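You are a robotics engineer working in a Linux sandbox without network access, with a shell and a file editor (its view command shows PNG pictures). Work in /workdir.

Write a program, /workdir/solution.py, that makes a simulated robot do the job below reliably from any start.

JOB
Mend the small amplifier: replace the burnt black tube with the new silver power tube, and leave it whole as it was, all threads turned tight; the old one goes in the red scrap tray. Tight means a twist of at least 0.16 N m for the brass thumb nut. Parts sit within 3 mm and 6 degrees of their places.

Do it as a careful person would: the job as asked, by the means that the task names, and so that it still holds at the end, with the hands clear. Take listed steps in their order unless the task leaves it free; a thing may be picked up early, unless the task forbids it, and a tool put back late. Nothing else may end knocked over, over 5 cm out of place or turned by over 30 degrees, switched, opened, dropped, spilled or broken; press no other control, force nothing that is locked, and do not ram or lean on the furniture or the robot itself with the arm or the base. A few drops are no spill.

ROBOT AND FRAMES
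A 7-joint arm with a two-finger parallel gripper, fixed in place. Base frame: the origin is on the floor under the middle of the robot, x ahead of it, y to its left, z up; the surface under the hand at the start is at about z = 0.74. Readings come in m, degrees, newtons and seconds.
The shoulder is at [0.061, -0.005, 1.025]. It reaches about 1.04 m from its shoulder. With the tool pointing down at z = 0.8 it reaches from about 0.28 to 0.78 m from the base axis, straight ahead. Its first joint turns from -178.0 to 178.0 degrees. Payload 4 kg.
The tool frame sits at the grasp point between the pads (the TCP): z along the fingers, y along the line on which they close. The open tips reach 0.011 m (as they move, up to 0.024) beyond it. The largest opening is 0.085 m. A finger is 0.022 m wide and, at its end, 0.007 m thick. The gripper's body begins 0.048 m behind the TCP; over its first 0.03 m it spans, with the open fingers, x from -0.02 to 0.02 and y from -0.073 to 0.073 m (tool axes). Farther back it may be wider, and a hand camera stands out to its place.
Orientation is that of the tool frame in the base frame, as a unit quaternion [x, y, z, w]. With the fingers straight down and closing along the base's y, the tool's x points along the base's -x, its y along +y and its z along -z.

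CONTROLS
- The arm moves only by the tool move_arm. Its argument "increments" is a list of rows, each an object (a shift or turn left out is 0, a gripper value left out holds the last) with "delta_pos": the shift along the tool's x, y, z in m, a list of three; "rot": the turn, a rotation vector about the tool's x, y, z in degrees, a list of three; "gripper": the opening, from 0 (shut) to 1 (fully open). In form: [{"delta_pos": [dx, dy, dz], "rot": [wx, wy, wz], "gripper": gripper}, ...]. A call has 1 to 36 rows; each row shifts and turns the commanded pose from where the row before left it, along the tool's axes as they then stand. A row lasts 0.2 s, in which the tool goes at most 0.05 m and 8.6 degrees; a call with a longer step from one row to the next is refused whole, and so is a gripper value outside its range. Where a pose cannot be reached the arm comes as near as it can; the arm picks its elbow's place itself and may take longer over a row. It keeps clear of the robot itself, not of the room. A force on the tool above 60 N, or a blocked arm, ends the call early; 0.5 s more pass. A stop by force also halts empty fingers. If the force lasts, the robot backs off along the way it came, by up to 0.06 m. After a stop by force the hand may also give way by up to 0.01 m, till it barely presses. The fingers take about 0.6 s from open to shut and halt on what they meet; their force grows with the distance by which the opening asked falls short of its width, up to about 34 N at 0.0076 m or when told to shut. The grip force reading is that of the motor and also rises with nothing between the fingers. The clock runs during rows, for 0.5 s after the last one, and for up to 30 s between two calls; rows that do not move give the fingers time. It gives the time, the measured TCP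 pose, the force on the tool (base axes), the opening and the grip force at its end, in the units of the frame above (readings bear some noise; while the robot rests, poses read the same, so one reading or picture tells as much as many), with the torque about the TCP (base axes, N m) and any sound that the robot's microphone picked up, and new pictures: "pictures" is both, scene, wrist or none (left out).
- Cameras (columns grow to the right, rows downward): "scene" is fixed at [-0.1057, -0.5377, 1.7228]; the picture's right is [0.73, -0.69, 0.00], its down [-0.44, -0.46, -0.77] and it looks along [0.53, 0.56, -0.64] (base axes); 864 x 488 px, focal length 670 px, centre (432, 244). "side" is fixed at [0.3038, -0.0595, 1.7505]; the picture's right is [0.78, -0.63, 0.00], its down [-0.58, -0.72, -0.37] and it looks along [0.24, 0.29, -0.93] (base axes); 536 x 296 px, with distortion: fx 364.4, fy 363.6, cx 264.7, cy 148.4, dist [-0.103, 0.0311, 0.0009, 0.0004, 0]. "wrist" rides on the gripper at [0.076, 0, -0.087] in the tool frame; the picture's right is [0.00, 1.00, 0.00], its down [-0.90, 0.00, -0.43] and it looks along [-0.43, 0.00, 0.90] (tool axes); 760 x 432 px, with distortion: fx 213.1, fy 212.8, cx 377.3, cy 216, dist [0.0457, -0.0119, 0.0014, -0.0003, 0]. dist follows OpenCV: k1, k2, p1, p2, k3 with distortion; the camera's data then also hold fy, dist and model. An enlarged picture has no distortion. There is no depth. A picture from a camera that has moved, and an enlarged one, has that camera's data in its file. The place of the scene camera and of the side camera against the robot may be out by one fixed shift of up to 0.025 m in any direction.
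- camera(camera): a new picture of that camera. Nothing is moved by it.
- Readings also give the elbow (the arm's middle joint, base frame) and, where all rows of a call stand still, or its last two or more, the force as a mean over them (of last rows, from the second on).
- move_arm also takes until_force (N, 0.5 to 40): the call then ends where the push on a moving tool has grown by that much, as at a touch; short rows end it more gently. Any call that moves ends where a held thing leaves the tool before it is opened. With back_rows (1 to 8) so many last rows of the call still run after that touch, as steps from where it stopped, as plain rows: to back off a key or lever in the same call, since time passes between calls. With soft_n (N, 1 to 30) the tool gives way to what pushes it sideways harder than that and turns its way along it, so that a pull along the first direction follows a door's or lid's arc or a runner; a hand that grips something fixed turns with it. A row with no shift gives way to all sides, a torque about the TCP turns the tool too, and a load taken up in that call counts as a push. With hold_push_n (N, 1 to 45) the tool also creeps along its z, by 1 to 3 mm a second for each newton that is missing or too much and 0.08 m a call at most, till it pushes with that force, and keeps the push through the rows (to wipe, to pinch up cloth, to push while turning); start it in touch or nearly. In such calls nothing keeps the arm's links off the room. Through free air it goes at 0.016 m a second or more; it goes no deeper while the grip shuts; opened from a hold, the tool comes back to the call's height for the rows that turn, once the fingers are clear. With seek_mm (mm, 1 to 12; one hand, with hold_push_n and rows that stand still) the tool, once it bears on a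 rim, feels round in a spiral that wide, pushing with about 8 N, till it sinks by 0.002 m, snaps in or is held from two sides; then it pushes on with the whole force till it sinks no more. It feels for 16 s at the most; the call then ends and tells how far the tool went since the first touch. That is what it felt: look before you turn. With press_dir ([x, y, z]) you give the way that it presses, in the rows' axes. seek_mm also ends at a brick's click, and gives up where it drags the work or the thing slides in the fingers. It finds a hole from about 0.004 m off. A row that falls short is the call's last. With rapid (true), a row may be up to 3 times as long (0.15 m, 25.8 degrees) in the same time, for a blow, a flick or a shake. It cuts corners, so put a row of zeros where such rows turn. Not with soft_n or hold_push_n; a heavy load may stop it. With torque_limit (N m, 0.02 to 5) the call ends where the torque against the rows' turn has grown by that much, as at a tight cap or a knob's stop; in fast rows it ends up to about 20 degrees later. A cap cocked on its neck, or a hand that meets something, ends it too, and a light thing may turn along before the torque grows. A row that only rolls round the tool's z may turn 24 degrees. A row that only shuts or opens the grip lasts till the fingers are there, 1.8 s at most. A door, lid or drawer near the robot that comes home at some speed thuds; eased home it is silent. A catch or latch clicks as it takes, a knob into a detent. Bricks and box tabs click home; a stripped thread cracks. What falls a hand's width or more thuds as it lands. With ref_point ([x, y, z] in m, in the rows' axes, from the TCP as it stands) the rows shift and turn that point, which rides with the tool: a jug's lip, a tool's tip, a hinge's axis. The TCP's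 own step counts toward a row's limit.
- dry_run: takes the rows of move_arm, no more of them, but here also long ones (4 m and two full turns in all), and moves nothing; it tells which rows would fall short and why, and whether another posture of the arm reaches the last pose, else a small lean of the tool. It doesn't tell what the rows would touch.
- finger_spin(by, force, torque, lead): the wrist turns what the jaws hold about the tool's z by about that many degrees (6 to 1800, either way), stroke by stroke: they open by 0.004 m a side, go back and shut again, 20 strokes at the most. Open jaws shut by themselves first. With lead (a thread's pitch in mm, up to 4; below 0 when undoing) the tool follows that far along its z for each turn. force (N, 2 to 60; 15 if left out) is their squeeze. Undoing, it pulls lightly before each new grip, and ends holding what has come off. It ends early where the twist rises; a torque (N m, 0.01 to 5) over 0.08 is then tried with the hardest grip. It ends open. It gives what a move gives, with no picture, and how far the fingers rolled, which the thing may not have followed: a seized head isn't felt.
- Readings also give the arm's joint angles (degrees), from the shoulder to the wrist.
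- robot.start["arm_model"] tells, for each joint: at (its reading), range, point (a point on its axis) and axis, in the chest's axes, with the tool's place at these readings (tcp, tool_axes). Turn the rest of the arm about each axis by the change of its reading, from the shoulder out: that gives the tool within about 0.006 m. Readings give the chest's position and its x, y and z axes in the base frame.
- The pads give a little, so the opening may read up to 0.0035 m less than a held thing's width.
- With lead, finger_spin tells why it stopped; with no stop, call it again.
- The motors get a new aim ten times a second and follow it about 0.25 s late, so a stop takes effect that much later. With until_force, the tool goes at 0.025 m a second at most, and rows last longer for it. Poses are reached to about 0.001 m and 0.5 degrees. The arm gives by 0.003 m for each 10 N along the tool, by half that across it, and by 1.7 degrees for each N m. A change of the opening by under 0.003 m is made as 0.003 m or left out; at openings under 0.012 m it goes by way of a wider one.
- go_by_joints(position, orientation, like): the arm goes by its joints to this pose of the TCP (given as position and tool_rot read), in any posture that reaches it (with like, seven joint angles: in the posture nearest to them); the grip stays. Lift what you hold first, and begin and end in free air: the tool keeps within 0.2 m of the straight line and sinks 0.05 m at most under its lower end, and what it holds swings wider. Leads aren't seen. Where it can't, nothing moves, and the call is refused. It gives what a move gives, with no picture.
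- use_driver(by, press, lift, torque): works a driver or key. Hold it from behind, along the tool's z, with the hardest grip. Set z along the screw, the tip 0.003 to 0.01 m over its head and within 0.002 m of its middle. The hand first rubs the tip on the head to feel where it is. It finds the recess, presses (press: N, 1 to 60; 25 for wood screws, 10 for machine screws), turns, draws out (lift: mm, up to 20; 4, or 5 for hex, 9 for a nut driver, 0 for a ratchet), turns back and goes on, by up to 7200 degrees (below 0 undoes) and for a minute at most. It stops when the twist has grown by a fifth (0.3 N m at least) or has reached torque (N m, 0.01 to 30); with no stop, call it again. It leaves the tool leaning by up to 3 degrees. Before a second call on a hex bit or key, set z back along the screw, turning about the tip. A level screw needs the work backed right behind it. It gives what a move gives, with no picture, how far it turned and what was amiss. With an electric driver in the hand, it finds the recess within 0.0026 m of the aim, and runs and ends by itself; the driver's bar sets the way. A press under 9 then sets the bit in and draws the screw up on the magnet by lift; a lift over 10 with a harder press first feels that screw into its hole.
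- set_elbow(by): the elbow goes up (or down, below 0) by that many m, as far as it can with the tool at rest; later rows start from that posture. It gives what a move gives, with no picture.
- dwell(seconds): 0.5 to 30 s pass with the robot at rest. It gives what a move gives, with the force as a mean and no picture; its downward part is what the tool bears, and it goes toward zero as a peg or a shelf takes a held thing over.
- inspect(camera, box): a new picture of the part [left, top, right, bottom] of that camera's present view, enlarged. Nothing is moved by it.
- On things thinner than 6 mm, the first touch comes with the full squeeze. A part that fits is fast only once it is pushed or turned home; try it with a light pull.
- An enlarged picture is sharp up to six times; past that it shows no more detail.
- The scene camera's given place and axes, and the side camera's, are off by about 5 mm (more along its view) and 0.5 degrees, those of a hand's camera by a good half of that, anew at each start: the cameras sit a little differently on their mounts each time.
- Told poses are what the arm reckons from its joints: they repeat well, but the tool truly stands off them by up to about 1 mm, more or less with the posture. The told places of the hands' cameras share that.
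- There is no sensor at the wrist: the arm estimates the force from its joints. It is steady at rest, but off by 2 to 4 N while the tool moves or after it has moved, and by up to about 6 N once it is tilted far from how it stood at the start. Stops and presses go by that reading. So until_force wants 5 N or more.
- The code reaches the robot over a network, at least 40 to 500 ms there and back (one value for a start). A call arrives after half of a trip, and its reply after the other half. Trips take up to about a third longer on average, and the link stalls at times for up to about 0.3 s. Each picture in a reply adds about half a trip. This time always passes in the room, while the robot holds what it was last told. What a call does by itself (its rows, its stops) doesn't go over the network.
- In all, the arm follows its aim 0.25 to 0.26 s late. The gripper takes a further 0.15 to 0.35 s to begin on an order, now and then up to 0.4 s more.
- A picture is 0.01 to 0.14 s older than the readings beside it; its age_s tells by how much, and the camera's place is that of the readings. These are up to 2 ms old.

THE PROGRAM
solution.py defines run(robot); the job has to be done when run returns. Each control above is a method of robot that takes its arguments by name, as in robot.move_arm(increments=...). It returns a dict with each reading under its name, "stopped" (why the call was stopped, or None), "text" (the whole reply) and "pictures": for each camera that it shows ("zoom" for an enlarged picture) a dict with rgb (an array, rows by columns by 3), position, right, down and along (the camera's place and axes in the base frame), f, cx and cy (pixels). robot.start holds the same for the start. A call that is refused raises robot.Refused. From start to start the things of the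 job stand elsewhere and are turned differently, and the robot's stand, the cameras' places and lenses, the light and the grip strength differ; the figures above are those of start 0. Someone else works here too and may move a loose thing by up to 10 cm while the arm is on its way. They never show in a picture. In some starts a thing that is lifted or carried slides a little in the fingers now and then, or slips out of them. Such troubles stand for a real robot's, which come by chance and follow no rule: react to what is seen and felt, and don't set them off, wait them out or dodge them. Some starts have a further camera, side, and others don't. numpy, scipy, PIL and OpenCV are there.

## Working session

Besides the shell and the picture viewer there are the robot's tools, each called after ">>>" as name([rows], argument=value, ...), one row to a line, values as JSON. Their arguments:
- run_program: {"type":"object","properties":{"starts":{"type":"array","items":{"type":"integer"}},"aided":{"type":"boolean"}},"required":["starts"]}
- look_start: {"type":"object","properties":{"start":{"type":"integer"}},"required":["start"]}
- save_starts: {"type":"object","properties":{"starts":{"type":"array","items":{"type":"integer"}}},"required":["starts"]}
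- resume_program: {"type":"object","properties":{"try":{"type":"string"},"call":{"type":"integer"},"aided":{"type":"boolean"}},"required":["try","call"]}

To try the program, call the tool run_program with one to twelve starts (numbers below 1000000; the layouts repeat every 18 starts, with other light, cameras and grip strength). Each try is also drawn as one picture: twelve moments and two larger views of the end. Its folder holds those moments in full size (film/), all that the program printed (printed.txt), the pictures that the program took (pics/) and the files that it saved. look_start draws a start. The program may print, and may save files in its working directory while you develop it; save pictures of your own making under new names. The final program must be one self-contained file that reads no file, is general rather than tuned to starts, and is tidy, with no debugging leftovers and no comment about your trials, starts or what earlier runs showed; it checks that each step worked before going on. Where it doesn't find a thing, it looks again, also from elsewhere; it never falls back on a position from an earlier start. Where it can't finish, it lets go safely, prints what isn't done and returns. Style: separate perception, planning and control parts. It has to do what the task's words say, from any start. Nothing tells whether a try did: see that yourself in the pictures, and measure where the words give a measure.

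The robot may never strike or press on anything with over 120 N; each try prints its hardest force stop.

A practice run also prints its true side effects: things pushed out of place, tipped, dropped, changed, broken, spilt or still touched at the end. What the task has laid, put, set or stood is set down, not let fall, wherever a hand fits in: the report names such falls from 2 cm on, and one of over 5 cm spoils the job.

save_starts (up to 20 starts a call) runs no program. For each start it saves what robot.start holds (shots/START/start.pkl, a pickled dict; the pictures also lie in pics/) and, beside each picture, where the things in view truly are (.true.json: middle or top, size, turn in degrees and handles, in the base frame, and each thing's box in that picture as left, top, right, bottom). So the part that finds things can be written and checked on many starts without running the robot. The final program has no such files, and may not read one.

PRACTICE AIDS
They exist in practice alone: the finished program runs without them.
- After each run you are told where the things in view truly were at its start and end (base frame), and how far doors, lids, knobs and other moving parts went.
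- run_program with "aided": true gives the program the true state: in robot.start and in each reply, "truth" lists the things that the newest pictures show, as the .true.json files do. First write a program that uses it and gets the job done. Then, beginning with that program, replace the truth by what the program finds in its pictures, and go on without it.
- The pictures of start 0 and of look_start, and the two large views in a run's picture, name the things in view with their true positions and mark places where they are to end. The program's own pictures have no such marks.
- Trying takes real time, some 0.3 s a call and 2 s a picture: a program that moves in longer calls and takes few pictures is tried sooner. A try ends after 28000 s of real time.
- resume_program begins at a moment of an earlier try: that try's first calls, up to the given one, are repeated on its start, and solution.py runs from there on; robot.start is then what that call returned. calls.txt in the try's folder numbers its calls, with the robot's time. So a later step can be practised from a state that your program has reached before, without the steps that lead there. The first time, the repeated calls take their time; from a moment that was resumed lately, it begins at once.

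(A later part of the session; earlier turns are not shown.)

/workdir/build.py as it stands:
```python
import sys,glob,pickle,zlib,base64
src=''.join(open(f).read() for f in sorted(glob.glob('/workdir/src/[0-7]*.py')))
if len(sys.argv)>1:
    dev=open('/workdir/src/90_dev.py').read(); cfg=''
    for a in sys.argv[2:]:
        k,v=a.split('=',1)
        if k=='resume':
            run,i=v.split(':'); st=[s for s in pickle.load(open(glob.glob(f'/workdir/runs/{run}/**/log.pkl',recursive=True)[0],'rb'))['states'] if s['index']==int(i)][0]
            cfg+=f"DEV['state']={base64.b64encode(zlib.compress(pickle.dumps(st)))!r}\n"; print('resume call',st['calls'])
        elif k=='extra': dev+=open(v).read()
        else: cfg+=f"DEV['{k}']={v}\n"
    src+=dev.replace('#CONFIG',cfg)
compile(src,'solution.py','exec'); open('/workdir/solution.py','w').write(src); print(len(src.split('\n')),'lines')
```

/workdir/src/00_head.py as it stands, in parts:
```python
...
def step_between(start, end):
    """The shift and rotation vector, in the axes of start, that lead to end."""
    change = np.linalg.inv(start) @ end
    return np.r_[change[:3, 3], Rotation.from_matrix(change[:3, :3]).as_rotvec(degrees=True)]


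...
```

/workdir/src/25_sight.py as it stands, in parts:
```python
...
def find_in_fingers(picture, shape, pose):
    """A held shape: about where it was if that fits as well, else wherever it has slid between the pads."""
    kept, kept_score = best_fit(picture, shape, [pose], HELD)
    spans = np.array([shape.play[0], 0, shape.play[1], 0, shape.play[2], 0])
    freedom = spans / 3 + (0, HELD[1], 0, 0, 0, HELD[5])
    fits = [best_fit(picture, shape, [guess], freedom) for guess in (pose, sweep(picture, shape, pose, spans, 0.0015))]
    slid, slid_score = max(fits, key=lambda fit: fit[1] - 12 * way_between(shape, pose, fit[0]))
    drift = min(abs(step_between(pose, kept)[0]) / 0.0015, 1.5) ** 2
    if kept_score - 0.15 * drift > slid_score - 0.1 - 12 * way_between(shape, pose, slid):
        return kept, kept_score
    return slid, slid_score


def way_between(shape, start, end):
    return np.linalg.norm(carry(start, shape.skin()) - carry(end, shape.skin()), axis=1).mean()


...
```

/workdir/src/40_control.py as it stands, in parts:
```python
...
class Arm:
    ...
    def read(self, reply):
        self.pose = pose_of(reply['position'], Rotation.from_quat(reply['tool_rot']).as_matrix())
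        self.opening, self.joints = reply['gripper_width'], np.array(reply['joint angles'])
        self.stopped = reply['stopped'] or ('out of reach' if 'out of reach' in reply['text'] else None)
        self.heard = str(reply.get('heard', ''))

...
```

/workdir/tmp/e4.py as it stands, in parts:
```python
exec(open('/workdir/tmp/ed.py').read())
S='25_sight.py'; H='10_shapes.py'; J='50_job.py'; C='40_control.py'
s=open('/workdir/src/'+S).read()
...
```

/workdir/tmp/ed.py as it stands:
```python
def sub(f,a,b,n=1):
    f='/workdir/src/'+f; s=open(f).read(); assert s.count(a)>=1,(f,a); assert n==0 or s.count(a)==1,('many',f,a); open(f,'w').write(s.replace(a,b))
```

```bash
cd /workdir; sed -n 330,610p src/50_job.py; cat src/40_control.py
```

```text
        position = np.r_[stud[:2], self.layout.amplifier[2, 3] + NUT_TOP + NUT_GRASP_HEIGHT + height]
        return tool_pose(position, self.layout.kinematics.bearing(position) - 180 + roll)

    def come_to_nut(self, nut, roll):
        target = self.over_stud(nut.pose[:3, 3], 0.0, roll)
        self.travel(raised(target, 0.025), nut.width + 0.012)
        self.arm.correct(raised(target, 0.018))
        if self.arm.feel(-0.018, 9, 0.005):
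            raise Trouble(f'the fingers met something over the {nut.name}')
        self.arm.correct(target)

    def wind(self, nut, height, roll):
        """Open around a nut and roll the wrist back."""
        kinematics, target = self.layout.kinematics, self.over_stud(nut.pose[:3, 3], height, roll)
        self.arm.release(nut.width + 0.01)
        turn = kinematics.heading(target, roll) - kinematics.heading(self.arm.pose, self.arm.joints[6])
        self.arm.move([self.arm.aim @ frame(yaw=-turn * share) for share in np.linspace(0, 1, int(abs(turn) / 23) + 2)[1:]], turn=23.5)
        self.arm.correct(target, 0.7)

    def stroke(self, nut, way):
        """Wind the wrist back, grip and turn the nut: way is 1 to undo it, -1 to do it up."""
        self.wind(nut, ADVANCE * (0.5 - way / 2), -way * STROKE / 2)
        turn = [self.over_stud(nut.pose[:3, 3], ADVANCE * (0.5 + way * share), way * STROKE * share) for share in np.linspace(-0.4, 0.5, 10)]
        self.arm.shut()
        if not self.fingers_are_on(nut):
            self.arm.release(nut.width + 0.01)
            self.mounted.discard(nut)
            nut.pose = None
            raise Trouble(f'the {nut.name} is not on its stud')
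        self.arm.move(turn, turn=23.5)
        nut.pose = raised(nut.pose, way * ADVANCE)

    def comes_off(self, nut):
        """Pull lightly at a nut after a stroke, and keep it in hand if it is free."""
        depth = self.arm.pose[2, 3] - nut.pose[2, 3]
        if self.is_fast():
            return False
        self.grip = np.linalg.inv(tool_pose((0, 0, depth), 0))
        self.hold(nut)
        return True

    def unscrew(self, nut):
        self.come_to_nut(nut, -STROKE / 2)
        while self.rise(nut) < STUD_TOP - CAGE_TOP:
            self.stroke(nut, 1)
            if self.rise(nut) > THREAD and self.comes_off(nut):
                return
        raise Trouble(f'the {nut.name} does not come off')

    def on_cage(self, side):
        """Where a nut lies while it is off."""
        return self.cage.pose @ frame((-side * 0.028, 0, NUT.rest))

    def remove_nut(self, side):
        nut = self.nuts[side]
        if nut in self.mounted:
            self.unscrew(nut)
        self.take(nut)
        self.set_down(self.on_cage(side), height=0.016, berth=NARROW_BERTH)

    def start_nut(self, side):
        """Set a nut on its stud and turn it until it has taken the thread."""
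        nut, entry = self.nuts[side], STUD_TOP - CAGE_TOP
        hand = self.over_stud(self.seat(nut)[:3, 3], HOVER, STROKE / 2)
        self.travel(hand, None if self.held else nut.width + 0.016)
        pose = frame(np.r_[self.find_stud(side)[:2], self.seat(nut)[2, 3]], stance_of(hand)[0])
        self.take(nut, berth=NARROW_BERTH)
        self.travel(raised(self.tool_for(pose), entry + 0.008), berth=NARROW_BERTH)
        self.engage(pose, entry, np.array([(0, 0, -NUT.rest)]))
        self.arm.feel(-0.005, 5, 0.001)
        around = np.linalg.inv(pose) @ self.arm.aim
        self.arm.move([pose @ frame((0, 0, -ADVANCE * share), -STROKE * share) @ around for share in np.linspace(0, 1, 30)[1:]])
        if self.check_grip()[2, 3] > pose[2, 3] + THREAD + 0.002:
            raise Trouble(f'the {nut.name} did not go over its stud')
        self.let_go(raised(pose, THREAD - ADVANCE), 0.01)
        self.mounted.add(nut)
        for _ in range(2):
            self.stroke(nut, -1)
        if self.comes_off(nut):
            raise Trouble(f'the {nut.name} did not take the thread')

    def fasten_nut(self, side):
        nut = self.nuts[side]
        if nut in self.mounted:
            self.come_to_nut(nut, STROKE / 2)
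        else:
            self.start_nut(side)
        while self.rise(nut) > ADVANCE:
            self.stroke(nut, -1)
        for _ in range(ATTEMPTS):
            self.wind(nut, ADVANCE, 90)
            if self.arm.spin_tight(TIGHT):
                break
        else:
            raise Trouble(f'the {nut.name} does not get tight')
        self.arm.move([nut.width + 0.016, raised(self.arm.aim, 0.03)])
        pose, score = find_near(self.camera.of(NUT, nut.pose), NUT, raised(nut.pose, -self.rise(nut)), 0.004, AFLOAT)
        if score > NUT.likely and pose[2, 3] > self.seat(nut)[2, 3] + 0.0035:
            nut.pose = pose
            self.unscrew(nut)
            raise Trouble(f'the {nut.name} bound before it was down')

    # ---- the cage and the keeper bar ----

    def take_cage(self):
        self.take(self.cage)
        for nut in self.nuts.values():
            nut.pose = None

    def enter_nuts(self):
        for side, nut in self.nuts.items():
            nut.pose = self.on_cage(side)

    def remove_cage(self):
        self.take_cage()
        self.park((-0.13, 0.17), (-90, 0, 180, 90))
        self.enter_nuts()

    def remove_keeper(self):
        side = -self.burnt_side
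        self.take(self.keeper, [on_keeper(side)])
        ledge = self.layout.ledge_place(self.keeper, self.grip, side)
        if ledge is None:
            self.park((0.0, side * 0.23))
        else:
            self.set_down(ledge)

    def refit(self, thing, plate):
        """Put the held part back over the studs; plate is the thickness of its top."""
        self.measure_studs(stance_of(self.layout.local(self.tool_for(self.seat(thing))))[0])
        pose = self.seat(thing)
        proud = STUD_TOP - self.layout.local(pose)[2, 3]
        clear, entry = proud + thing.shape.rest + 0.008, proud + plate
        self.travel(raised(self.tool_for(pose), clear + 0.008))
        self.check_grip()
        self.arm.correct(raised(self.tool_for(pose), clear))
        if self.arm.feel(entry + 0.007 - clear, 8, 0.005):
            raise Trouble(f'the {thing.name} met something on its way down')
        self.engage(pose, entry, np.array([(x, 0, 0) for x in (-STUD_Y, STUD_Y)]))
        self.arm.feel(-entry - 0.002, 9, 0.002)
        if np.abs(carry(self.check_grip(), thing.skin) - carry(pose, thing.skin))[:, 2].max() > 0.003:
            raise Trouble(f'the {thing.name} did not come down to its seat')
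        self.let_go(pose)
        self.mounted.add(thing)

    def refit_keeper(self):
        self.take(self.keeper)
        self.refit(self.keeper, KEEPER.rest)

    def refit_cage(self):
        self.take_cage()
        self.refit(self.cage, 0.002)
        self.enter_nuts()

    # ---- the tubes ----

    def pull_tube(self, tube):
        tube.pose = self.layout.socket_place(tube, np.linalg.inv(SOCKET_GRASP), self.burnt_side)
        self.travel(raised(tube.pose @ SOCKET_GRASP, 0.075), tube.width + SOCKET_SPARE)
        self.arm.raise_elbow()
        self.close_on(tube, SOCKET_GRASP, 0.075)
        self.draw_up(tube, SPIGOT + 0.012, 35)
        if 'pop' not in self.arm.heard and self.is_fast():
            self.arm.release(tube.width + SOCKET_SPARE)
            raise Trouble(f'the {tube.name} did not leave its socket')
        self.hold(tube)

    def scrap_tube(self):
        tube = self.tubes[self.burnt_side]
        if tube in self.mounted:
            self.pull_tube(tube)
        elif self.held is not tube and self.tray_is_filled():
            return
        self.take(tube)
        for _ in range(ATTEMPTS):
            if self.tray.pose is None:
                self.search([self.tray])
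            self.travel(raised(self.tool_for(self.layout.tray_place(tube, self.grip, self.tray)), 0.075))
            if self.confirm(self.tray):
                break
        else:
            raise Trouble('the scrap tray does not stay in one place')
        self.check_grip()
        self.set_down(self.layout.tray_place(tube, self.grip, self.tray), TRAY_SPARE, 0.035)
        if not self.tray_is_filled():
            tube.pose = None
            raise Trouble(f'the {tube.name} is not in the scrap tray')

    def take_new_tube(self):
        """Take the silver tube with a leaning hand, after laying it elsewhere if there is no room for that."""
        tube = self.new_tube
        if self.held is tube or not self.take_if_room(tube, [SOCKET_GRASP]):
            self.take(tube)
            self.park((-0.11, -0.12), (180, -135, 135, -90, 90), [SOCKET_GRASP])
            if not self.take_if_room(tube, [SOCKET_GRASP]):
                raise Trouble(f'the {tube.name} cannot be taken so that it goes in')

    def fit_tube(self):
        tube, side = self.new_tube, self.burnt_side
        self.take_new_tube()
        self.travel(raised(self.tool_for(self.layout.socket_place(tube, self.grip, side)), 0.11))
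        self.arm.raise_elbow()
        self.check_grip()
        pose = self.layout.socket_place(tube, self.grip, side)
        self.arm.correct(raised(self.tool_for(pose), 0.11))
        if self.arm.feel(SPIGOT + 0.017 - 0.11, 8, 0.005):
            raise Trouble(f'the {tube.name} met something over its socket')
        self.arm.home_in(raised(self.tool_for(pose), SPIGOT + 0.01), carry(self.grip, np.array([(-SPIGOT, 0, 0)])))
        self.arm.feel(-0.009, 5)
        if not (self.arm.press_home(PUSH_HOME) or self.is_fast()):
            raise Trouble(f'the {tube.name} did not go home')
        self.let_go(pose, SOCKET_SPARE)
        self.mounted.add(tube)

    # ---- the whole ----

    def withdraw(self):
        self.view_from(-0.1, 0, 0.3, -180)

    def steps(self):
        return [('find the amplifier', self.find_amplifier),
                ('measure the amplifier', self.measure_amplifier),
                ('find the tray and the silver tube', lambda: self.search([self.tray, self.stand, self.new_tube])),
                ('take off the left nut', lambda: self.remove_nut(1)),
                ('take off the right nut', lambda: self.remove_nut(-1)),
                ('take off the cage', self.remove_cage),
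                ('tell the burnt tube', self.find_burnt_tube),
                ('take off the keeper bar', self.remove_keeper),
                ('put the black tube in the scrap tray', self.scrap_tube),
                ('fit the silver tube', self.fit_tube),
                ('put back the keeper bar', self.refit_keeper),
                ('put back the cage', self.refit_cage),
                ('tighten the right nut', lambda: self.fasten_nut(-1)),
                ('tighten the left nut', lambda: self.fasten_nut(1)),
                ('withdraw', self.withdraw)]

    def recover(self):
        """Let things come to rest, and note one that has left the fingers."""
        self.arm.rest()
        if self.held and not self.fingers_are_on(self.held):
            self.held = None

    def attempt(self, title, step):
        for _ in range(ATTEMPTS):
            try:
                step()
                return True
            except (Trouble, self.robot.Refused) as trouble:
                print(f'{title}: {trouble}')
                self.recover()
        return False

    def stand_back(self):
        """Lay down what is held, on the board or else on whatever is below, and take the hand away."""
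        if self.held and not self.attempt('lay down what is held', lambda: self.held and self.park((-0.11, 0.0))):
            self.arm.feel(-0.3, 6, 0.005)
            self.let_go(self.arm.pose @ self.grip)
        if self.layout.amplifier is not None:
            self.attempt('withdraw', self.withdraw)

    def run(self):
        steps = self.steps()
        for index, (title, step) in enumerate(steps):
            if not self.attempt(title, step):
                self.stand_back()
                print('Not done: ' + '; '.join(title for title, _ in steps[index:]))
                return
        print('The amplifier is mended.')


def run(robot):
    Job(robot).run()

# ======================================================================================
# Control
# ======================================================================================

class Arm:
    """Moves the hand through poses. aim is where the hand was last sent, pose where it is."""

    def __init__(self, robot):
        self.robot = robot
        self.read(robot.start)
        self.aim = self.pose

    def read(self, reply):
        self.pose = pose_of(reply['position'], Rotation.from_quat(reply['tool_rot']).as_matrix())
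        self.opening, self.joints = reply['gripper_width'], np.array(reply['joint angles'])
        self.stopped = reply['stopped'] or ('out of reach' if 'out of reach' in reply['text'] else None)
        self.heard = str(reply.get('heard', ''))

    def follow(self, poses, pace=0.035, turn=8.0, **options):
        """Go through poses, or set the opening where a number stands among them. False if stopped early."""
        rows, aims = [], [self.aim]
        for target in poses:
            if np.isscalar(target):
                rows.append({'gripper': float(np.clip(target / FULL_OPENING, 0, 1))})
                aims.append(aims[-1])
                continue
            start, step = aims[-1], step_between(aims[-1], target)
            count = max(1, int(np.ceil(max(np.linalg.norm(step[:3]) / pace, np.linalg.norm(step[3:]) / turn) - 1e-6)))
            for index in range(1, count + 1):
                aims.append(start @ motion(step * index / count))
                row = step_between(*aims[-2:])
                rows.append({'delta_pos': row[:3].tolist(), 'rot': row[3:].tolist()})
        for chunk in np.array_split(np.arange(len(rows)), (len(rows) + 35) // 36):
            self.read(self.robot.move_arm(increments=[rows[index] for index in chunk], **options))
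            if self.stopped:
                self.aim = self.pose
                return False
        self.aim = aims[-1]
        return True

    def move(self, poses, **options):
        """Like follow, in free air: a stop is trouble."""
        if not self.follow(poses, **options):
            raise Trouble(f'the arm was stopped: {self.stopped}')

    def rest(self):
        self.read(self.robot.dwell(seconds=1.0))
        self.aim = self.pose

    def shut(self):
        self.follow([0.0])

    def release(self, opening):
        """Open the fingers; the robot then holds the hand where it stands."""
        self.follow([opening])
        self.aim = self.pose

    def correct(self, target, gain=1.0):
        """Go to a target, taking out a share of the error that friction has left."""
        self.aim = self.aim @ motion(gain * step_between(self.aim, self.pose))
        self.move([target], pace=0.01)

    def home_in(self, target, points, tolerance=0.0005):
        """Sink the last millimetres to a target until points (tool frame) are sideways on their marks."""
        for index, height in enumerate(2 * (0.0045, 0.003, 0.0015, 0.0)):
            self.correct(raised(target, height), 0.4 if index else 0.8)
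            miss = np.linalg.norm((carry(self.pose, points) - carry(target, points))[:, :2], axis=1).max()
            if height < 0.002 and miss < tolerance:
                break

    def feel(self, distance, force, pace=0.002):
        """Go straight up by distance (down, if below 0) until the push grows by force. True if it did."""
        start = self.aim
        if self.follow([raised(start, distance)], pace=pace, until_force=force):
            return False
        self.aim = raised(start, self.pose[2, 3] - start[2, 3])
        return True

    def go_by_joints(self, pose, joints):
        quaternion = Rotation.from_matrix(pose[:3, :3]).as_quat()
        self.read(self.robot.go_by_joints(position=pose[:3, 3].tolist(), orientation=quaternion.tolist(), like=joints.tolist()))
        self.aim = self.pose

    def raise_elbow(self):
        if abs(self.joints[2]) > 35:
            self.read(self.robot.set_elbow(by=0.3))
            self.aim = self.pose

    def press_home(self, force):
        """Feel round for a hole below the held thing and push it in. True if it was heard to snap home."""
        self.read(self.robot.move_arm(increments=[{}] * 15, hold_push_n=force, seek_mm=5, press_dir=(-self.pose[2, :3]).tolist()))
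        self.aim = self.pose
        return 'snap' in self.heard

    def spin_tight(self, torque):
        """Turn the nut between the fingers until it resists with torque. True if it did."""
        self.read(self.robot.finger_spin(by=720, force=30, torque=torque, lead=PITCH * 1000))
        self.aim = self.pose
        return 'torque asked' in str(self.stopped)


class Camera:
    """Takes pictures with the hand camera."""

    def __init__(self, robot, arm):
        self.robot, self.arm, self.mount = robot, arm, np.eye(4)
        self.lens = Picture(robot.start['pictures']['wrist'])

    def wide(self):
        return Picture(self.robot.camera(camera='wrist')['pictures']['wrist'], self.mount, self.arm.opening)

    def close(self, points, border=0.012):
        """An enlarged picture of some points with a border around them."""
        pose = self.arm.pose @ CAMERA @ self.mount
        around = (points[:, None] + border * np.vstack([np.eye(3)[:2], -np.eye(3)[:2]])).reshape(-1, 3)
        pixels = np.clip(self.lens.project(around, pose), 0, self.lens.size)
        half = self.lens.size / 2 * np.clip((np.ptp(pixels, axis=0) / self.lens.size).max(), 1 / 6, 1)
        middle = np.clip((pixels.min(axis=0) + pixels.max(axis=0)) / 2, half, self.lens.size - half)
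        box = np.rint(np.r_[middle - half, middle + half]).astype(int).tolist()
        return Picture(self.robot.inspect(camera='wrist', box=box)['pictures']['zoom'], self.mount, self.arm.opening)

    def of(self, shape, pose, border=0.012):
        return self.close(carry(pose, shape.outline(UP)[:, :3]), border)
```

```bash
cd /workdir; cat tmp/ed.py; cat > tmp/e5.py <<'EOF'
exec(open('/workdir/tmp/ed.py').read())
sub('25_sight.py', """    drift = min(abs(step_between(pose, kept)[0]) / 0.0015, 1.5) ** 2
    if kept_score - 0.15 * drift > slid_score - 0.1 - 12 * way_between(shape, pose, slid):
""", """    sunk = not shape.play[0] and slid[2, 3] < pose[2, 3] - 0.0015
    drift = min(abs(step_between(pose, kept)[0]) / 0.0015, 1.5) ** 2      # a sinking mistaken for a shift looks like this
    if kept_score - 0.15 * sunk * drift > slid_score - 0.1 - 12 * way_between(shape, pose, slid):
""")
EOF
python3 tmp/e5.py; python3 build.py dev; time python3 tmp/t7.py
```

```text
def sub(f,a,b,n=1):
    f='/workdir/src/'+f; s=open(f).read(); assert s.count(a)>=1,(f,a); assert n==0 or s.count(a)==1,('many',f,a); open(f,'w').write(s.replace(a,b))
1757 lines
015_start1 0.0 filled 0.24;015_start2 0.0 filled 0.26;015_start3 0.0 filled 0.22;015_start26 0.0 filled 0.29;011_start28 0.0 011_start29 0.05 011_start30 0.0 011_start31 0.0 011_start32 0.0 011_start4 0.0 011_start5 0.0 011_start7 0.0 
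015_start1 67 nut old [ 1.3 -7.6 -0. ] 1.23 [-0.2 -0.3 -0.5] new [-0.  -5.9 -0. ] 1.27 [-0.3  1.   1.2]
015_start2 191 tube old [ 1.1 -0.4 -0. ] 1.11 [-0.1 -0.9 -0.4] new [ 0.1  0.  -0. ] 1.02 [-0.4 -1.8  0.1]
015_start26 155 keeper bar old [ 0.8 -3.   3.9] 1.27 [ 0.9 -0.8 -2.2] new [-0.  -2.3  4.2] 1.24 [ 1.   0.  -1.4]
015_start26 280 nut old [ 1.9 -2.5  0. ] 1.40 [ 1.2 -2.7 -3.5] new [ 0. -0.  0.] 1.27 [ 1.2 -0.8 -0.9]
015_start3 240 tube old [ 1.5 -2.2  0. ] 0.90 [ 1.   1.3 -0.4] new [ 0.7 -0.  -0. ] 0.75 [ 1.1 -0.8 -1.2]
013_start1 139 cage old [ 0.2 -1.1  0.2] 0.80 [ 0.1  1.1 -0.1] new [0.2 0.  0. ] 0.65 [0. 1. 1.]
013_start1 193 keeper bar old [ 0.5 -5.5 -0.3] 1.32 [0.  1.8 0.6] new [-0.  -4.5  0.5] 1.31 [0.  2.3 1.5]
013_start1 274 keeper bar old [-0.6  1.3 -0.3] 1.36 [-0.5  0.5  0.7] new [-0.2  0.   0. ] 1.22 [-0.4  0.2 -0.6]
013_start29 269 keeper bar old [ 0.8 -1.6  0.2] 1.33 [ 0.4 -0.4 -0.8] new [-0.  -0.5  0.9] 1.35 [0.4 0.5 0.4]
013_start30 68 nut old [ 1.8  0.1 -2.9] 1.13 [ 2.3 -2.1 -3.4] new [0.  2.2 0. ] 1.17 [ 2.4  0.  -1.2]
013_start4 123 nut old [ 1.2 -1.1  0.6] 1.42 [-0.5 -2.1 -2.9] new [0.3 0.  0. ] 1.32 [-0.5 -1.2 -1.8]
real	2m20.175s
user	1m58.052s
sys	0m18.430s
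```

>>> run_program(starts=[26,28,29,30,31,32,8,10,11,12,13,14], aided=true)

```text
start 26: the program ran to its end; ended at 409 s after 219 calls; force stops 0; side effects: am burnt is still touched; picture: runs/016_start26/film.png
truly, at the start (base frame, m): tube cage middle [0.583, -0.125, 0.843], turned -90.0 degrees; silver power tube middle [0.458, -0.285, 0.763], turned 28.0 degrees; brass thumb nut middle [0.583, -0.067, 0.895], turned -90.0 degrees; brass thumb nut middle [0.583, -0.183, 0.895], turned -90.0 degrees; scrap top [0.643, -0.335, 0.751], turned -90.0 degrees; fret wax bottle middle [0.483, 0.175, 0.766], turned -90.0 degrees
truly, at the end (base frame, m): tube keeper bar middle [0.555, -0.02, 0.801], turned -100.0 degrees; tube cage middle [0.454, 0.046, 0.793], turned -90.0 degrees; silver power tube middle [0.584, -0.1, 0.84], turned -90.0 degrees; silver power tube middle [0.456, -0.28, 0.763], turned 113.0 degrees; brass thumb nut middle [0.454, 0.075, 0.845], turned -67.0 degrees; brass thumb nut middle [0.454, 0.019, 0.845], turned -52.0 degrees; burnt black tube middle [0.645, -0.343, 0.844], turned -89.0 degrees; scrap top [0.643, -0.336, 0.751], turned -90.0 degrees; red scrap tray middle [0.643, -0.336, 0.762], turned -90.0 degrees; amplifier chassis middle [0.606, -0.126, 0.823], turned -90.0 degrees; blue job board middle [0.574, -0.136, 0.75], turned -90.0 degrees; wooden care kit middle [0.548, -0.55, 0.755], turned -90.0 degrees; purple polishing cloth middle [0.795, -0.522, 0.761], its own corners [[0.728, -0.546, 0.741], [0.814, -0.617, 0.742], [0.863, -0.53, 0.764], [0.727, -0.46, 0.741]], 18% lying open; amplifier leaflet middle [0.853, -0.135, 0.873], turned -90.0 degrees
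                                                                                                                                                                                                                                                                                                                                                                                                                                                                                                                                                                                                                                                                                                                                                                                                                                                                                                                                                                                                                                                                                                                                                                                                                                                                                                                                                                                                                                                                                                                                                                                                                                                                                                                                                                                                                                                                                                                                                                                                                                                                                                                                                                                                                                                                                      
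SUMMARY ['8:the scrap tray does not stay in one place', '8:the scrap tray does not stay in one place', '8:the scrap tray does not stay in one place', '8:the scrap tray does not stay in one place', 'GAVE UP'] ['slide right nut@139', 'moved power tube@152', 'slide cage@154'] t 409.1 calls 219 burnt -1

start 28: the program ran to its end; ended at 945 s after 440 calls; force stops 0; side effects: none; picture: runs/016_start28/film.png
truly, at the start (base frame, m): tube cage middle [0.633, -0.025, 0.843], turned -90.0 degrees; silver power tube middle [0.525, -0.28, 0.763], turned -49.0 degrees; brass thumb nut middle [0.633, 0.033, 0.895], turned -90.0 degrees; brass thumb nut middle [0.633, -0.083, 0.895], turned -90.0 degrees; scrap top [0.483, -0.091, 0.751], turned 96.0 degrees; red scrap tray middle [0.483, -0.091, 0.762], turned 96.0 degrees
truly, at the end (base frame, m): tube cage middle [0.636, -0.024, 0.843], turned -90.0 degrees; silver power tube middle [0.635, -0.05, 0.842], turned 105.0 degrees; brass thumb nut middle [0.635, 0.033, 0.895], turned -79.0 degrees; brass thumb nut middle [0.635, -0.083, 0.895], turned -81.0 degrees; burnt black tube middle [0.486, -0.086, 0.767], turned 25.0 degrees; scrap top [0.485, -0.091, 0.751], turned 96.0 degrees; amplifier chassis middle [0.657, -0.025, 0.823], turned -90.0 degrees; red scrap tray middle [0.485, -0.091, 0.762], turned 96.0 degrees; blue job board middle [0.625, -0.035, 0.75], turned -90.0 degrees; fretboard oil bottle middle [0.608, 0.275, 0.78], turned -90.0 degrees; fret wax bottle middle [0.533, 0.275, 0.766], turned -90.0 degrees; amplifier leaflet middle [0.903, -0.035, 0.873], turned -90.0 degrees; string cleaner bottle middle [0.678, 0.275, 0.782], turned -90.0 degrees
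                                                                                                                                                                                                                                                                                                                                                                                                                                                                                                                                                                                                                                                                                                                                                                                                                                                                                                                                                                                                                                                                                                                                                                                                                                                                                                                                                                                                                                                                                                                                                                                                                                                                                                                                                                                                                                                                                                                                                                                                                                                                                                                                                                                                                                                                                                                                                                                                                                                     
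SUMMARY ['FINISHED'] ['moved power tube@77', 'slide right nut@139', 'moved power tube@152', 'slide right nut@308'] t 944.5 calls 440 burnt -1

start 29: the program ran to its end; ended at 1011 s after 430 calls; force stops 0; side effects: none; picture: runs/016_start29/film.png
truly, at the start (base frame, m): tube cage middle [0.359, -0.465, 0.843], turned -135.0 degrees; silver power tube middle [0.108, -0.56, 0.763], turned -99.0 degrees; brass thumb nut middle [0.4, -0.424, 0.895], turned -135.0 degrees; brass thumb nut middle [0.318, -0.506, 0.895], turned -135.0 degrees; scrap top [0.241, -0.612, 0.751], turned -46.0 degrees; fret wax bottle middle [0.501, -0.182, 0.766], turned -135.0 degrees; fretboard oil bottle middle [0.554, -0.235, 0.78], turned -135.0 degrees; amplifier chassis middle [0.375, -0.481, 0.823], turned -135.0 degrees
truly, at the end (base frame, m): tube cage middle [0.361, -0.467, 0.843], turned -135.0 degrees; silver power tube middle [0.342, -0.485, 0.842], turned 175.0 degrees; brass thumb nut middle [0.402, -0.425, 0.895], turned -111.0 degrees; brass thumb nut middle [0.319, -0.507, 0.895], turned -119.0 degrees; burnt black tube middle [0.241, -0.609, 0.767], turned 168.0 degrees; scrap top [0.242, -0.612, 0.751], turned -46.0 degrees; amplifier chassis middle [0.376, -0.482, 0.823], turned -135.0 degrees; blue job board middle [0.346, -0.466, 0.75], turned -135.0 degrees; red scrap tray middle [0.242, -0.612, 0.762], turned -46.0 degrees; fretboard oil bottle middle [0.554, -0.235, 0.78], turned -135.0 degrees; fret wax bottle middle [0.501, -0.182, 0.766], turned -135.0 degrees; amplifier leaflet middle [0.527, -0.68, 0.873], turned -135.0 degrees; string cleaner bottle middle [0.603, -0.285, 0.782], turned -135.0 degrees
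                                                                                                                                                                                                                                                                                                                                                                                                                                                                                                                                                                                                                                                                                                                                                                                                                                                                                                                                                                                                                                                                                                                                                                                                                                                                                                                                                                                                                                                                                                                                                                                                                                                                                                                                                                                                                                                                                                                                                                                                                                                                                                                                                                                                                                                                                                                                                                                       
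SUMMARY ['FINISHED'] ['slide right nut@139', 'moved power tube@152', 'slide cage@154', 'slide keeper bar@171', 'slide keeper bar@249', 'slide cage@271', 'slide right nut@296'] t 1010.8 calls 430 burnt -1

start 30: the program ran to its end; ended at 825 s after 408 calls; force stops 0; side effects: none; picture: runs/016_start30/film.png
truly, at the start (base frame, m): tube cage middle [0.533, -0.025, 0.843], turned -90.0 degrees; silver power tube middle [0.388, -0.213, 0.762], turned 124.0 degrees; brass thumb nut middle [0.533, 0.033, 0.895], turned -90.0 degrees; brass thumb nut middle [0.533, -0.083, 0.895], turned -90.0 degrees; scrap top [0.502, -0.243, 0.752], turned -136.0 degrees; amplifier chassis middle [0.555, -0.025, 0.823], turned -90.0 degrees
truly, at the end (base frame, m): tube cage middle [0.536, -0.023, 0.843], turned -90.0 degrees; silver power tube middle [0.535, -0.049, 0.84], turned -106.0 degrees; brass thumb nut middle [0.535, 0.035, 0.895], turned -96.0 degrees; brass thumb nut middle [0.535, -0.081, 0.895], turned -81.0 degrees; burnt black tube middle [0.522, -0.253, 0.767], turned -47.0 degrees; scrap top [0.505, -0.243, 0.752], turned -136.0 degrees; amplifier chassis middle [0.558, -0.024, 0.823], turned -90.0 degrees; blue job board middle [0.525, -0.034, 0.75], turned -90.0 degrees; red scrap tray middle [0.505, -0.243, 0.763], turned -136.0 degrees; fretboard oil bottle middle [0.508, 0.275, 0.78], turned -90.0 degrees; fret wax bottle middle [0.433, 0.275, 0.766], turned -90.0 degrees; amplifier leaflet middle [0.803, -0.035, 0.873], turned -90.0 degrees; string cleaner bottle middle [0.578, 0.275, 0.782], turned -90.0 degrees
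                                                                                                                                                                                                                                                                                                                                                                                                                                                                                                                                                                                                                                                                                                                                                                                                                                                                                                                                                                                                                                                                                                                                                                                                                                                                                                                                                                                                                                                                                                                                                                                                                                                                                                                                                                                                                                                                                                                                                                                                                                                                                                                                                                                                                                                                                                                                                                                                      
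SUMMARY ['FINISHED'] ['slide right nut@139', 'moved power tube@152', 'slide silver tube@205', 'slide right nut@276', 'slide right nut@286', 'slide left nut@358'] t 825.0 calls 408 burnt -1

start 31: the program ran to its end; ended at 678 s after 295 calls; force stops 0; side effects: none; picture: runs/016_start31/film.png
truly, at the start (base frame, m): tube cage middle [0.465, -0.501, 0.843], turned -135.0 degrees; silver power tube middle [0.3, -0.529, 0.763], turned -60.0 degrees; brass thumb nut middle [0.506, -0.46, 0.895], turned -135.0 degrees; brass thumb nut middle [0.424, -0.542, 0.895], turned -135.0 degrees; scrap top [0.262, -0.666, 0.751], turned 133.0 degrees; fret wax bottle middle [0.607, -0.218, 0.766], turned -135.0 degrees; fretboard oil bottle middle [0.66, -0.271, 0.78], turned -135.0 degrees
truly, at the end (base frame, m): tube keeper bar middle [0.52, -0.406, 0.801], turned -145.0 degrees; tube cage middle [0.494, -0.289, 0.793], turned -135.0 degrees; silver power tube middle [0.484, -0.483, 0.84], turned -135.0 degrees; silver power tube middle [0.31, -0.469, 0.762], turned 1.0 degrees; brass thumb nut middle [0.514, -0.268, 0.845], turned -120.0 degrees; brass thumb nut middle [0.475, -0.307, 0.845], turned -125.0 degrees; burnt black tube middle [0.261, -0.665, 0.766], turned 49.0 degrees; scrap top [0.262, -0.667, 0.751], turned 133.0 degrees; blue job board middle [0.452, -0.501, 0.75], turned -135.0 degrees; amplifier chassis middle [0.482, -0.517, 0.823], turned -135.0 degrees; red scrap tray middle [0.262, -0.667, 0.762], turned 133.0 degrees; wooden care kit middle [0.14, -0.776, 0.755], turned -135.0 degrees; fret wax bottle middle [0.607, -0.218, 0.766], turned -135.0 degrees; fretboard oil bottle middle [0.66, -0.271, 0.78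], turned -135.0 degrees; amplifier leaflet middle [0.649, -0.698, 0.873], turned -135.0 degrees; string cleaner bottle middle [0.709, -0.32, 0.782], turned -135.0 degrees
                                                                                                                                                                                                                                                                                                                                                                                                                                                                                                                                                                                                                                                                                                                                                                                                                                                                                                                                                                                                                                                                                                                                                                                                                                                                                                                                                                                                                                                                                                                                                                                                                                                                                                                                                                                                                                                                                                                                                                                                                                                                                                                                                                                                   
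SUMMARY ['7:the keeper bar did not come to rest in its place', '9:the silver tube did not go home', '9:the silver tube cannot be taken so that it goes in', '9:the silver tube did not go home', '9:the silver tube cannot be taken so that it goes in', 'GAVE UP'] ['slide right nut@139', 'moved power tube@152', 'slide keeper bar@177', 'slide silver tube@287'] t 677.8 calls 295 burnt -1

start 32: the program ran to its end; ended at 1034 s after 425 calls; force stops 0; side effects: none; picture: runs/016_start32/film.png
truly, at the start (base frame, m): tube cage middle [0.501, -0.465, 0.843], turned -135.0 degrees; silver power tube middle [0.265, -0.477, 0.762], turned -4.0 degrees; brass thumb nut middle [0.542, -0.424, 0.895], turned -135.0 degrees; brass thumb nut middle [0.46, -0.506, 0.895], turned -135.0 degrees; scrap top [0.336, -0.63, 0.751], turned -125.0 degrees; fret wax bottle middle [0.642, -0.182, 0.766], turned -135.0 degrees; fretboard oil bottle middle [0.695, -0.235, 0.78], turned -135.0 degrees
truly, at the end (base frame, m): tube cage middle [0.5, -0.465, 0.843], turned -135.0 degrees; silver power tube middle [0.482, -0.484, 0.84], turned -124.0 degrees; brass thumb nut middle [0.541, -0.424, 0.895], turned -119.0 degrees; brass thumb nut middle [0.459, -0.506, 0.895], turned -124.0 degrees; burnt black tube middle [0.337, -0.63, 0.766], turned -27.0 degrees; scrap top [0.336, -0.63, 0.751], turned -125.0 degrees; amplifier chassis middle [0.516, -0.481, 0.823], turned -135.0 degrees; blue job board middle [0.486, -0.465, 0.75], turned -135.0 degrees; red scrap tray middle [0.336, -0.63, 0.762], turned -125.0 degrees; fretboard oil bottle middle [0.695, -0.235, 0.78], turned -135.0 degrees; fret wax bottle middle [0.642, -0.182, 0.766], turned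 -135.0 degrees; amplifier leaflet middle [0.684, -0.663, 0.873], turned -135.0 degrees; string cleaner bottle middle [0.745, -0.285, 0.782], turned -135.0 degrees
                                                                                                                                                                                                                                                                                                                                                                                                                                                                                                                                                                                                                                                                                                                                                                                                                                                                                                                                                                                                                                                                                                                                                                                                                                                                                                                                                                                                                                                                                                                                                                                                                                                                                                                                                                                                                                                                                                                                                                                                                                                                                                                                                                                                                                                                                                                            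                                                                                                                                               
SUMMARY ['FINISHED'] ['slide right nut@139', 'moved power tube@152', 'slide right nut@294'] t 1033.4 calls 425 burnt -1

start 8: the program ran to its end; ended at 908 s after 428 calls; force stops 0; side effects: none; picture: runs/016_start8/film.png
truly, at the start (base frame, m): tube cage middle [0.583, -0.125, 0.843], turned -90.0 degrees; silver power tube middle [0.458, -0.285, 0.763], turned 28.0 degrees; brass thumb nut middle [0.583, -0.067, 0.895], turned -90.0 degrees; brass thumb nut middle [0.583, -0.183, 0.895], turned -90.0 degrees; scrap top [0.643, -0.335, 0.751], turned -90.0 degrees
truly, at the end (base frame, m): tube cage middle [0.584, -0.125, 0.843], turned -90.0 degrees; silver power tube middle [0.584, -0.152, 0.84], turned -117.0 degrees; brass thumb nut middle [0.584, -0.068, 0.895], turned -80.0 degrees; brass thumb nut middle [0.584, -0.184, 0.895], turned -95.0 degrees; burnt black tube middle [0.639, -0.332, 0.766], turned 173.0 degrees; scrap top [0.644, -0.336, 0.751], turned -90.0 degrees; amplifier chassis middle [0.606, -0.126, 0.823], turned -90.0 degrees; blue job board middle [0.574, -0.136, 0.75], turned -90.0 degrees; red scrap tray middle [0.644, -0.336, 0.762], turned -90.0 degrees; fretboard oil bottle middle [0.558, 0.175, 0.78], turned -90.0 degrees; fret wax bottle middle [0.483, 0.175, 0.766], turned -90.0 degrees; amplifier leaflet middle [0.853, -0.135, 0.873], turned -90.0 degrees; string cleaner bottle middle [0.628, 0.175, 0.782], turned -90.0 degrees
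                                                                                                                                                                                                                                                                                                                                                                                                                                                                                                                                                                                                                                                                                                                                                                                                                                                                                                                                                                                                                                                                                                                                                                                                                                                                                                                                                                                                                                                                                                                                                                                                                                                                                                                                                                                                                                                                                                                                                                                                                                                                                                                                                                                                                                                                                                                                                                                                                                                                            
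SUMMARY ['FINISHED'] ['slide right nut@139', 'moved power tube@152', 'slide right nut@297'] t 908.1 calls 428 burnt -1

start 10: the program ran to its end; ended at 978 s after 438 calls; force stops 0; side effects: none; picture: runs/016_start10/film.png
truly, at the start (base frame, m): tube cage middle [0.633, -0.025, 0.843], turned -90.0 degrees; silver power tube middle [0.525, -0.28, 0.763], turned -49.0 degrees; brass thumb nut middle [0.633, 0.033, 0.895], turned -90.0 degrees; brass thumb nut middle [0.633, -0.083, 0.895], turned -90.0 degrees; scrap top [0.483, -0.091, 0.751], turned 96.0 degrees
truly, at the end (base frame, m): tube cage middle [0.634, -0.023, 0.843], turned -91.0 degrees; silver power tube middle [0.633, -0.049, 0.84], turned 105.0 degrees; brass thumb nut middle [0.634, 0.035, 0.895], turned -78.0 degrees; brass thumb nut middle [0.633, -0.081, 0.895], turned -83.0 degrees; burnt black tube middle [0.486, -0.084, 0.766], turned 12.0 degrees; scrap top [0.484, -0.09, 0.751], turned 96.0 degrees; amplifier chassis middle [0.656, -0.023, 0.823], turned -90.0 degrees; red scrap tray middle [0.484, -0.09, 0.762], turned 96.0 degrees; blue job board middle [0.624, -0.034, 0.75], turned -90.0 degrees; fretboard oil bottle middle [0.608, 0.275, 0.78], turned -90.0 degrees; fret wax bottle middle [0.533, 0.275, 0.766], turned -90.0 degrees; amplifier leaflet middle [0.903, -0.035, 0.873], turned -90.0 degrees; string cleaner bottle middle [0.678, 0.275, 0.782], turned -90.0 degrees
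                                                                                                                                                                                                                                                                                                                                                                                                                                                                                                                                                                                                                                                                                                                                                                                                                                                                                                                                                                                                                                                                                                                                                                                                                                                                                                                                                                                                                                                                                                                                                                                                                                                                                                                                                                                                                                                                                                                                                                                                                                                                                                                                                                                                                                                                                                                                                                                                                                                     
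SUMMARY ['FINISHED'] ['moved power tube@77', 'slide right nut@139', 'moved power tube@152', 'slide right nut@299'] t 977.6 calls 438 burnt -1

start 11: the program ran to its end; ended at 723 s after 324 calls; force stops 0; side effects: am tube1 is still touched; picture: runs/016_start11/film.png
truly, at the start (base frame, m): tube cage middle [0.359, -0.465, 0.843], turned -135.0 degrees; silver power tube middle [0.108, -0.56, 0.763], turned -99.0 degrees; brass thumb nut middle [0.4, -0.424, 0.895], turned -135.0 degrees; brass thumb nut middle [0.318, -0.506, 0.895], turned -135.0 degrees; scrap top [0.241, -0.612, 0.751], turned -46.0 degrees; fret wax bottle middle [0.501, -0.182, 0.766], turned -135.0 degrees; fretboard oil bottle middle [0.554, -0.235, 0.78], turned -135.0 degrees
truly, at the end (base frame, m): tube keeper bar middle [0.413, -0.371, 0.801], turned -145.0 degrees; tube cage middle [0.387, -0.254, 0.793], turned -135.0 degrees; silver power tube middle [0.378, -0.448, 0.84], turned -135.0 degrees; silver power tube middle [0.34, -0.485, 0.845], turned -115.0 degrees; brass thumb nut middle [0.407, -0.233, 0.845], turned -109.0 degrees; brass thumb nut middle [0.368, -0.273, 0.845], turned -94.0 degrees; burnt black tube middle [0.243, -0.609, 0.766], turned 50.0 degrees; scrap top [0.241, -0.612, 0.751], turned -46.0 degrees; amplifier chassis middle [0.375, -0.482, 0.823], turned -135.0 degrees; blue job board middle [0.345, -0.466, 0.75], turned -135.0 degrees; red scrap tray middle [0.241, -0.612, 0.762], turned -46.0 degrees; amplifier leaflet middle [0.527, -0.68, 0.873], turned -135.0 degrees; fretboard oil bottle middle [0.554, -0.235, 0.78], turned -135.0 degrees; string cleaner bottle middle [0.603, -0.285, 0.782], turned -135.0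 degrees; fret wax bottle middle [0.501, -0.182, 0.766], turned -135.0 degrees; guitar polish bottle middle [0.656, -0.338, 0.79], turned -135.0 degrees
                                                                                                                                                                                                                                                                                                                                                                                                                                                                                                                                                                                                                                                                                                                                                                                                                                                                                                                                                                                                                                                                                                                                                                                                                                                                                                                                                                                                                                                                                                                                                                                                                                                                                                                                                                                                                                                                                                                                                                                                                                                                                                                                                                                                                                                                                                                                       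         
SUMMARY ['9:the silver tube did not go home', '9:the silver tube did not go home', '9:the silver tube did not go home', '9:the silver tube did not go home', 'GAVE UP'] ['slide right nut@139', 'moved power tube@152'] t 723.1 calls 324 burnt -1

start 12: the program ran to its end; ended at 826 s after 414 calls; force stops 0; side effects: none; picture: runs/016_start12/film.png
truly, at the start (base frame, m): tube cage middle [0.533, -0.025, 0.843], turned -90.0 degrees; silver power tube middle [0.388, -0.213, 0.762], turned 124.0 degrees; brass thumb nut middle [0.533, 0.033, 0.895], turned -90.0 degrees; brass thumb nut middle [0.533, -0.083, 0.895], turned -90.0 degrees; scrap top [0.502, -0.243, 0.752], turned -136.0 degrees; fret wax bottle middle [0.433, 0.275, 0.766], turned -90.0 degrees; amplifier chassis middle [0.555, -0.025, 0.823], turned -90.0 degrees; fretboard oil bottle middle [0.508, 0.275, 0.78], turned -90.0 degrees
truly, at the end (base frame, m): tube cage middle [0.532, -0.024, 0.843], turned -90.0 degrees; silver power tube middle [0.532, -0.052, 0.842], turned -105.0 degrees; brass thumb nut middle [0.531, 0.032, 0.895], turned -79.0 degrees; brass thumb nut middle [0.531, -0.084, 0.895], turned -81.0 degrees; burnt black tube middle [0.523, -0.251, 0.767], turned -47.0 degrees; scrap top [0.502, -0.244, 0.752], turned -136.0 degrees; amplifier chassis middle [0.554, -0.026, 0.823], turned -90.0 degrees; blue job board middle [0.522, -0.035, 0.75], turned -90.0 degrees; red scrap tray middle [0.502, -0.244, 0.763], turned -136.0 degrees; fretboard oil bottle middle [0.508, 0.275, 0.78], turned -90.0 degrees; fret wax bottle middle [0.433, 0.275, 0.766], turned -90.0 degrees; amplifier leaflet middle [0.803, -0.035, 0.873], turned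 -90.0 degrees; string cleaner bottle middle [0.578, 0.275, 0.782], turned -90.0 degrees
                                                                                                                                                                                                                                                                                                                                                                                                                                                                                                                                                                                                                                                                                                                                                                                                                                                                                                                                                                                                                                                                                                                                                                                                                                                                                                                                                                                                                                                                                                                                                                                                                                                                                                                                                                                                                                                                                                                                                                                                                                                                                                                                                                                                                                                                                                                                                                                                       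                                                                     
SUMMARY ['FINISHED'] ['slide right nut@139', 'moved power tube@152', 'slide right nut@282'] t 825.5 calls 414 burnt -1

start 13: the program ran to its end; ended at 894 s after 435 calls; force stops 0; side effects: none; picture: runs/016_start13/film.png
truly, at the start (base frame, m): tube cage middle [0.465, -0.501, 0.843], turned -135.0 degrees; silver power tube middle [0.3, -0.529, 0.763], turned -60.0 degrees; brass thumb nut middle [0.506, -0.46, 0.895], turned -135.0 degrees; brass thumb nut middle [0.424, -0.542, 0.895], turned -135.0 degrees; scrap top [0.262, -0.666, 0.751], turned 133.0 degrees
truly, at the end (base frame, m): tube cage middle [0.467, -0.5, 0.843], turned -136.0 degrees; silver power tube middle [0.449, -0.518, 0.84], turned 177.0 degrees; brass thumb nut middle [0.508, -0.459, 0.895], turned -127.0 degrees; brass thumb nut middle [0.426, -0.541, 0.895], turned -125.0 degrees; burnt black tube middle [0.26, -0.664, 0.766], turned 51.0 degrees; scrap top [0.263, -0.665, 0.751], turned 133.0 degrees; amplifier chassis middle [0.483, -0.516, 0.823], turned -135.0 degrees; blue job board middle [0.453, -0.5, 0.75], turned -135.0 degrees; red scrap tray middle [0.263, -0.665, 0.762], turned 133.0 degrees; fretboard oil bottle middle [0.66, -0.271, 0.78], turned -135.0 degrees; fret wax bottle middle [0.607, -0.218, 0.766], turned -135.0 degrees; amplifier leaflet middle [0.649, -0.698, 0.873], turned -135.0 degrees; string cleaner bottle middle [0.709, -0.32, 0.782], turned -135.0 degrees
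                                                                                                                                                                                                                                                                                                                                                                                                                                                                                                                                                                                                                                                                                                                                                                                                                                                                                                                                                                                                                                                                                                                                                                                                                                                                                                                                                                                                                                                                                                                                                                                                                                                                                                                                                                                                                                                                                                                                                                                                                                                                                                                                                                                                                                                                                                                                                                                                                                                                            
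SUMMARY ['FINISHED'] ['slide right nut@139', 'moved power tube@152', 'slide right nut@304'] t 893.6 calls 435 burnt -1

start 14: the program ran to its end; ended at 522 s after 273 calls; force stops 0; side effects: none; picture: runs/016_start14/film.png
truly, at the start (base frame, m): tube cage middle [0.501, -0.465, 0.843], turned -135.0 degrees; silver power tube middle [0.265, -0.477, 0.762], turned -4.0 degrees; brass thumb nut middle [0.542, -0.424, 0.895], turned -135.0 degrees; brass thumb nut middle [0.46, -0.506, 0.895], turned -135.0 degrees; scrap top [0.336, -0.63, 0.751], turned -125.0 degrees
truly, at the end (base frame, m): tube keeper bar middle [0.555, -0.371, 0.801], turned -145.0 degrees; tube cage middle [0.53, -0.254, 0.793], turned -135.0 degrees; silver power tube middle [0.519, -0.447, 0.84], turned -135.0 degrees; silver power tube middle [0.345, -0.433, 0.762], turned 6.0 degrees; brass thumb nut middle [0.551, -0.233, 0.845], turned -121.0 degrees; brass thumb nut middle [0.511, -0.272, 0.845], turned -119.0 degrees; burnt black tube middle [0.338, -0.627, 0.766], turned -28.0 degrees; scrap top [0.336, -0.63, 0.751], turned -125.0 degrees; blue job board middle [0.487, -0.466, 0.75], turned -135.0 degrees; amplifier chassis middle [0.517, -0.482, 0.823], turned -135.0 degrees; red scrap tray middle [0.336, -0.63, 0.762], turned -125.0 degrees; wooden care kit middle [0.176, -0.741, 0.755], turned -135.0 degrees; fret wax bottle middle [0.642, -0.182, 0.766], turned -135.0 degrees; fretboard oil bottle middle [0.695, -0.235, 0.78], turned -135.0 degrees; amplifier leaflet middle [0.684, -0.663, 0.873], turned -135.0 degrees; string cleaner bottle middle [0.745, -0.285, 0.782], turned -135.0 degrees
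                                                                                                                                                                                                                                                                                                                                                                                                                                                                                                                                                                                                                                                                                                                                                                                                                                                                                                                                                                                                                                                                                                                                                                                                                                                                                                                                                                                                                                                                                                                                                                                                                                                                                                                                                                                                                                                                                                                                                                                                                                                                                                                                                                                                                                                                    
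SUMMARY ['9:the silver tube cannot be taken so that it goes in', '9:the silver tube cannot be taken so that it goes in', '9:the silver tube cannot be taken so that it goes in', '9:the silver tube cannot be taken so that it goes in', 'GAVE UP'] ['slide right nut@139', 'moved power tube@152'] t 522.4 calls 273 burnt -1
```

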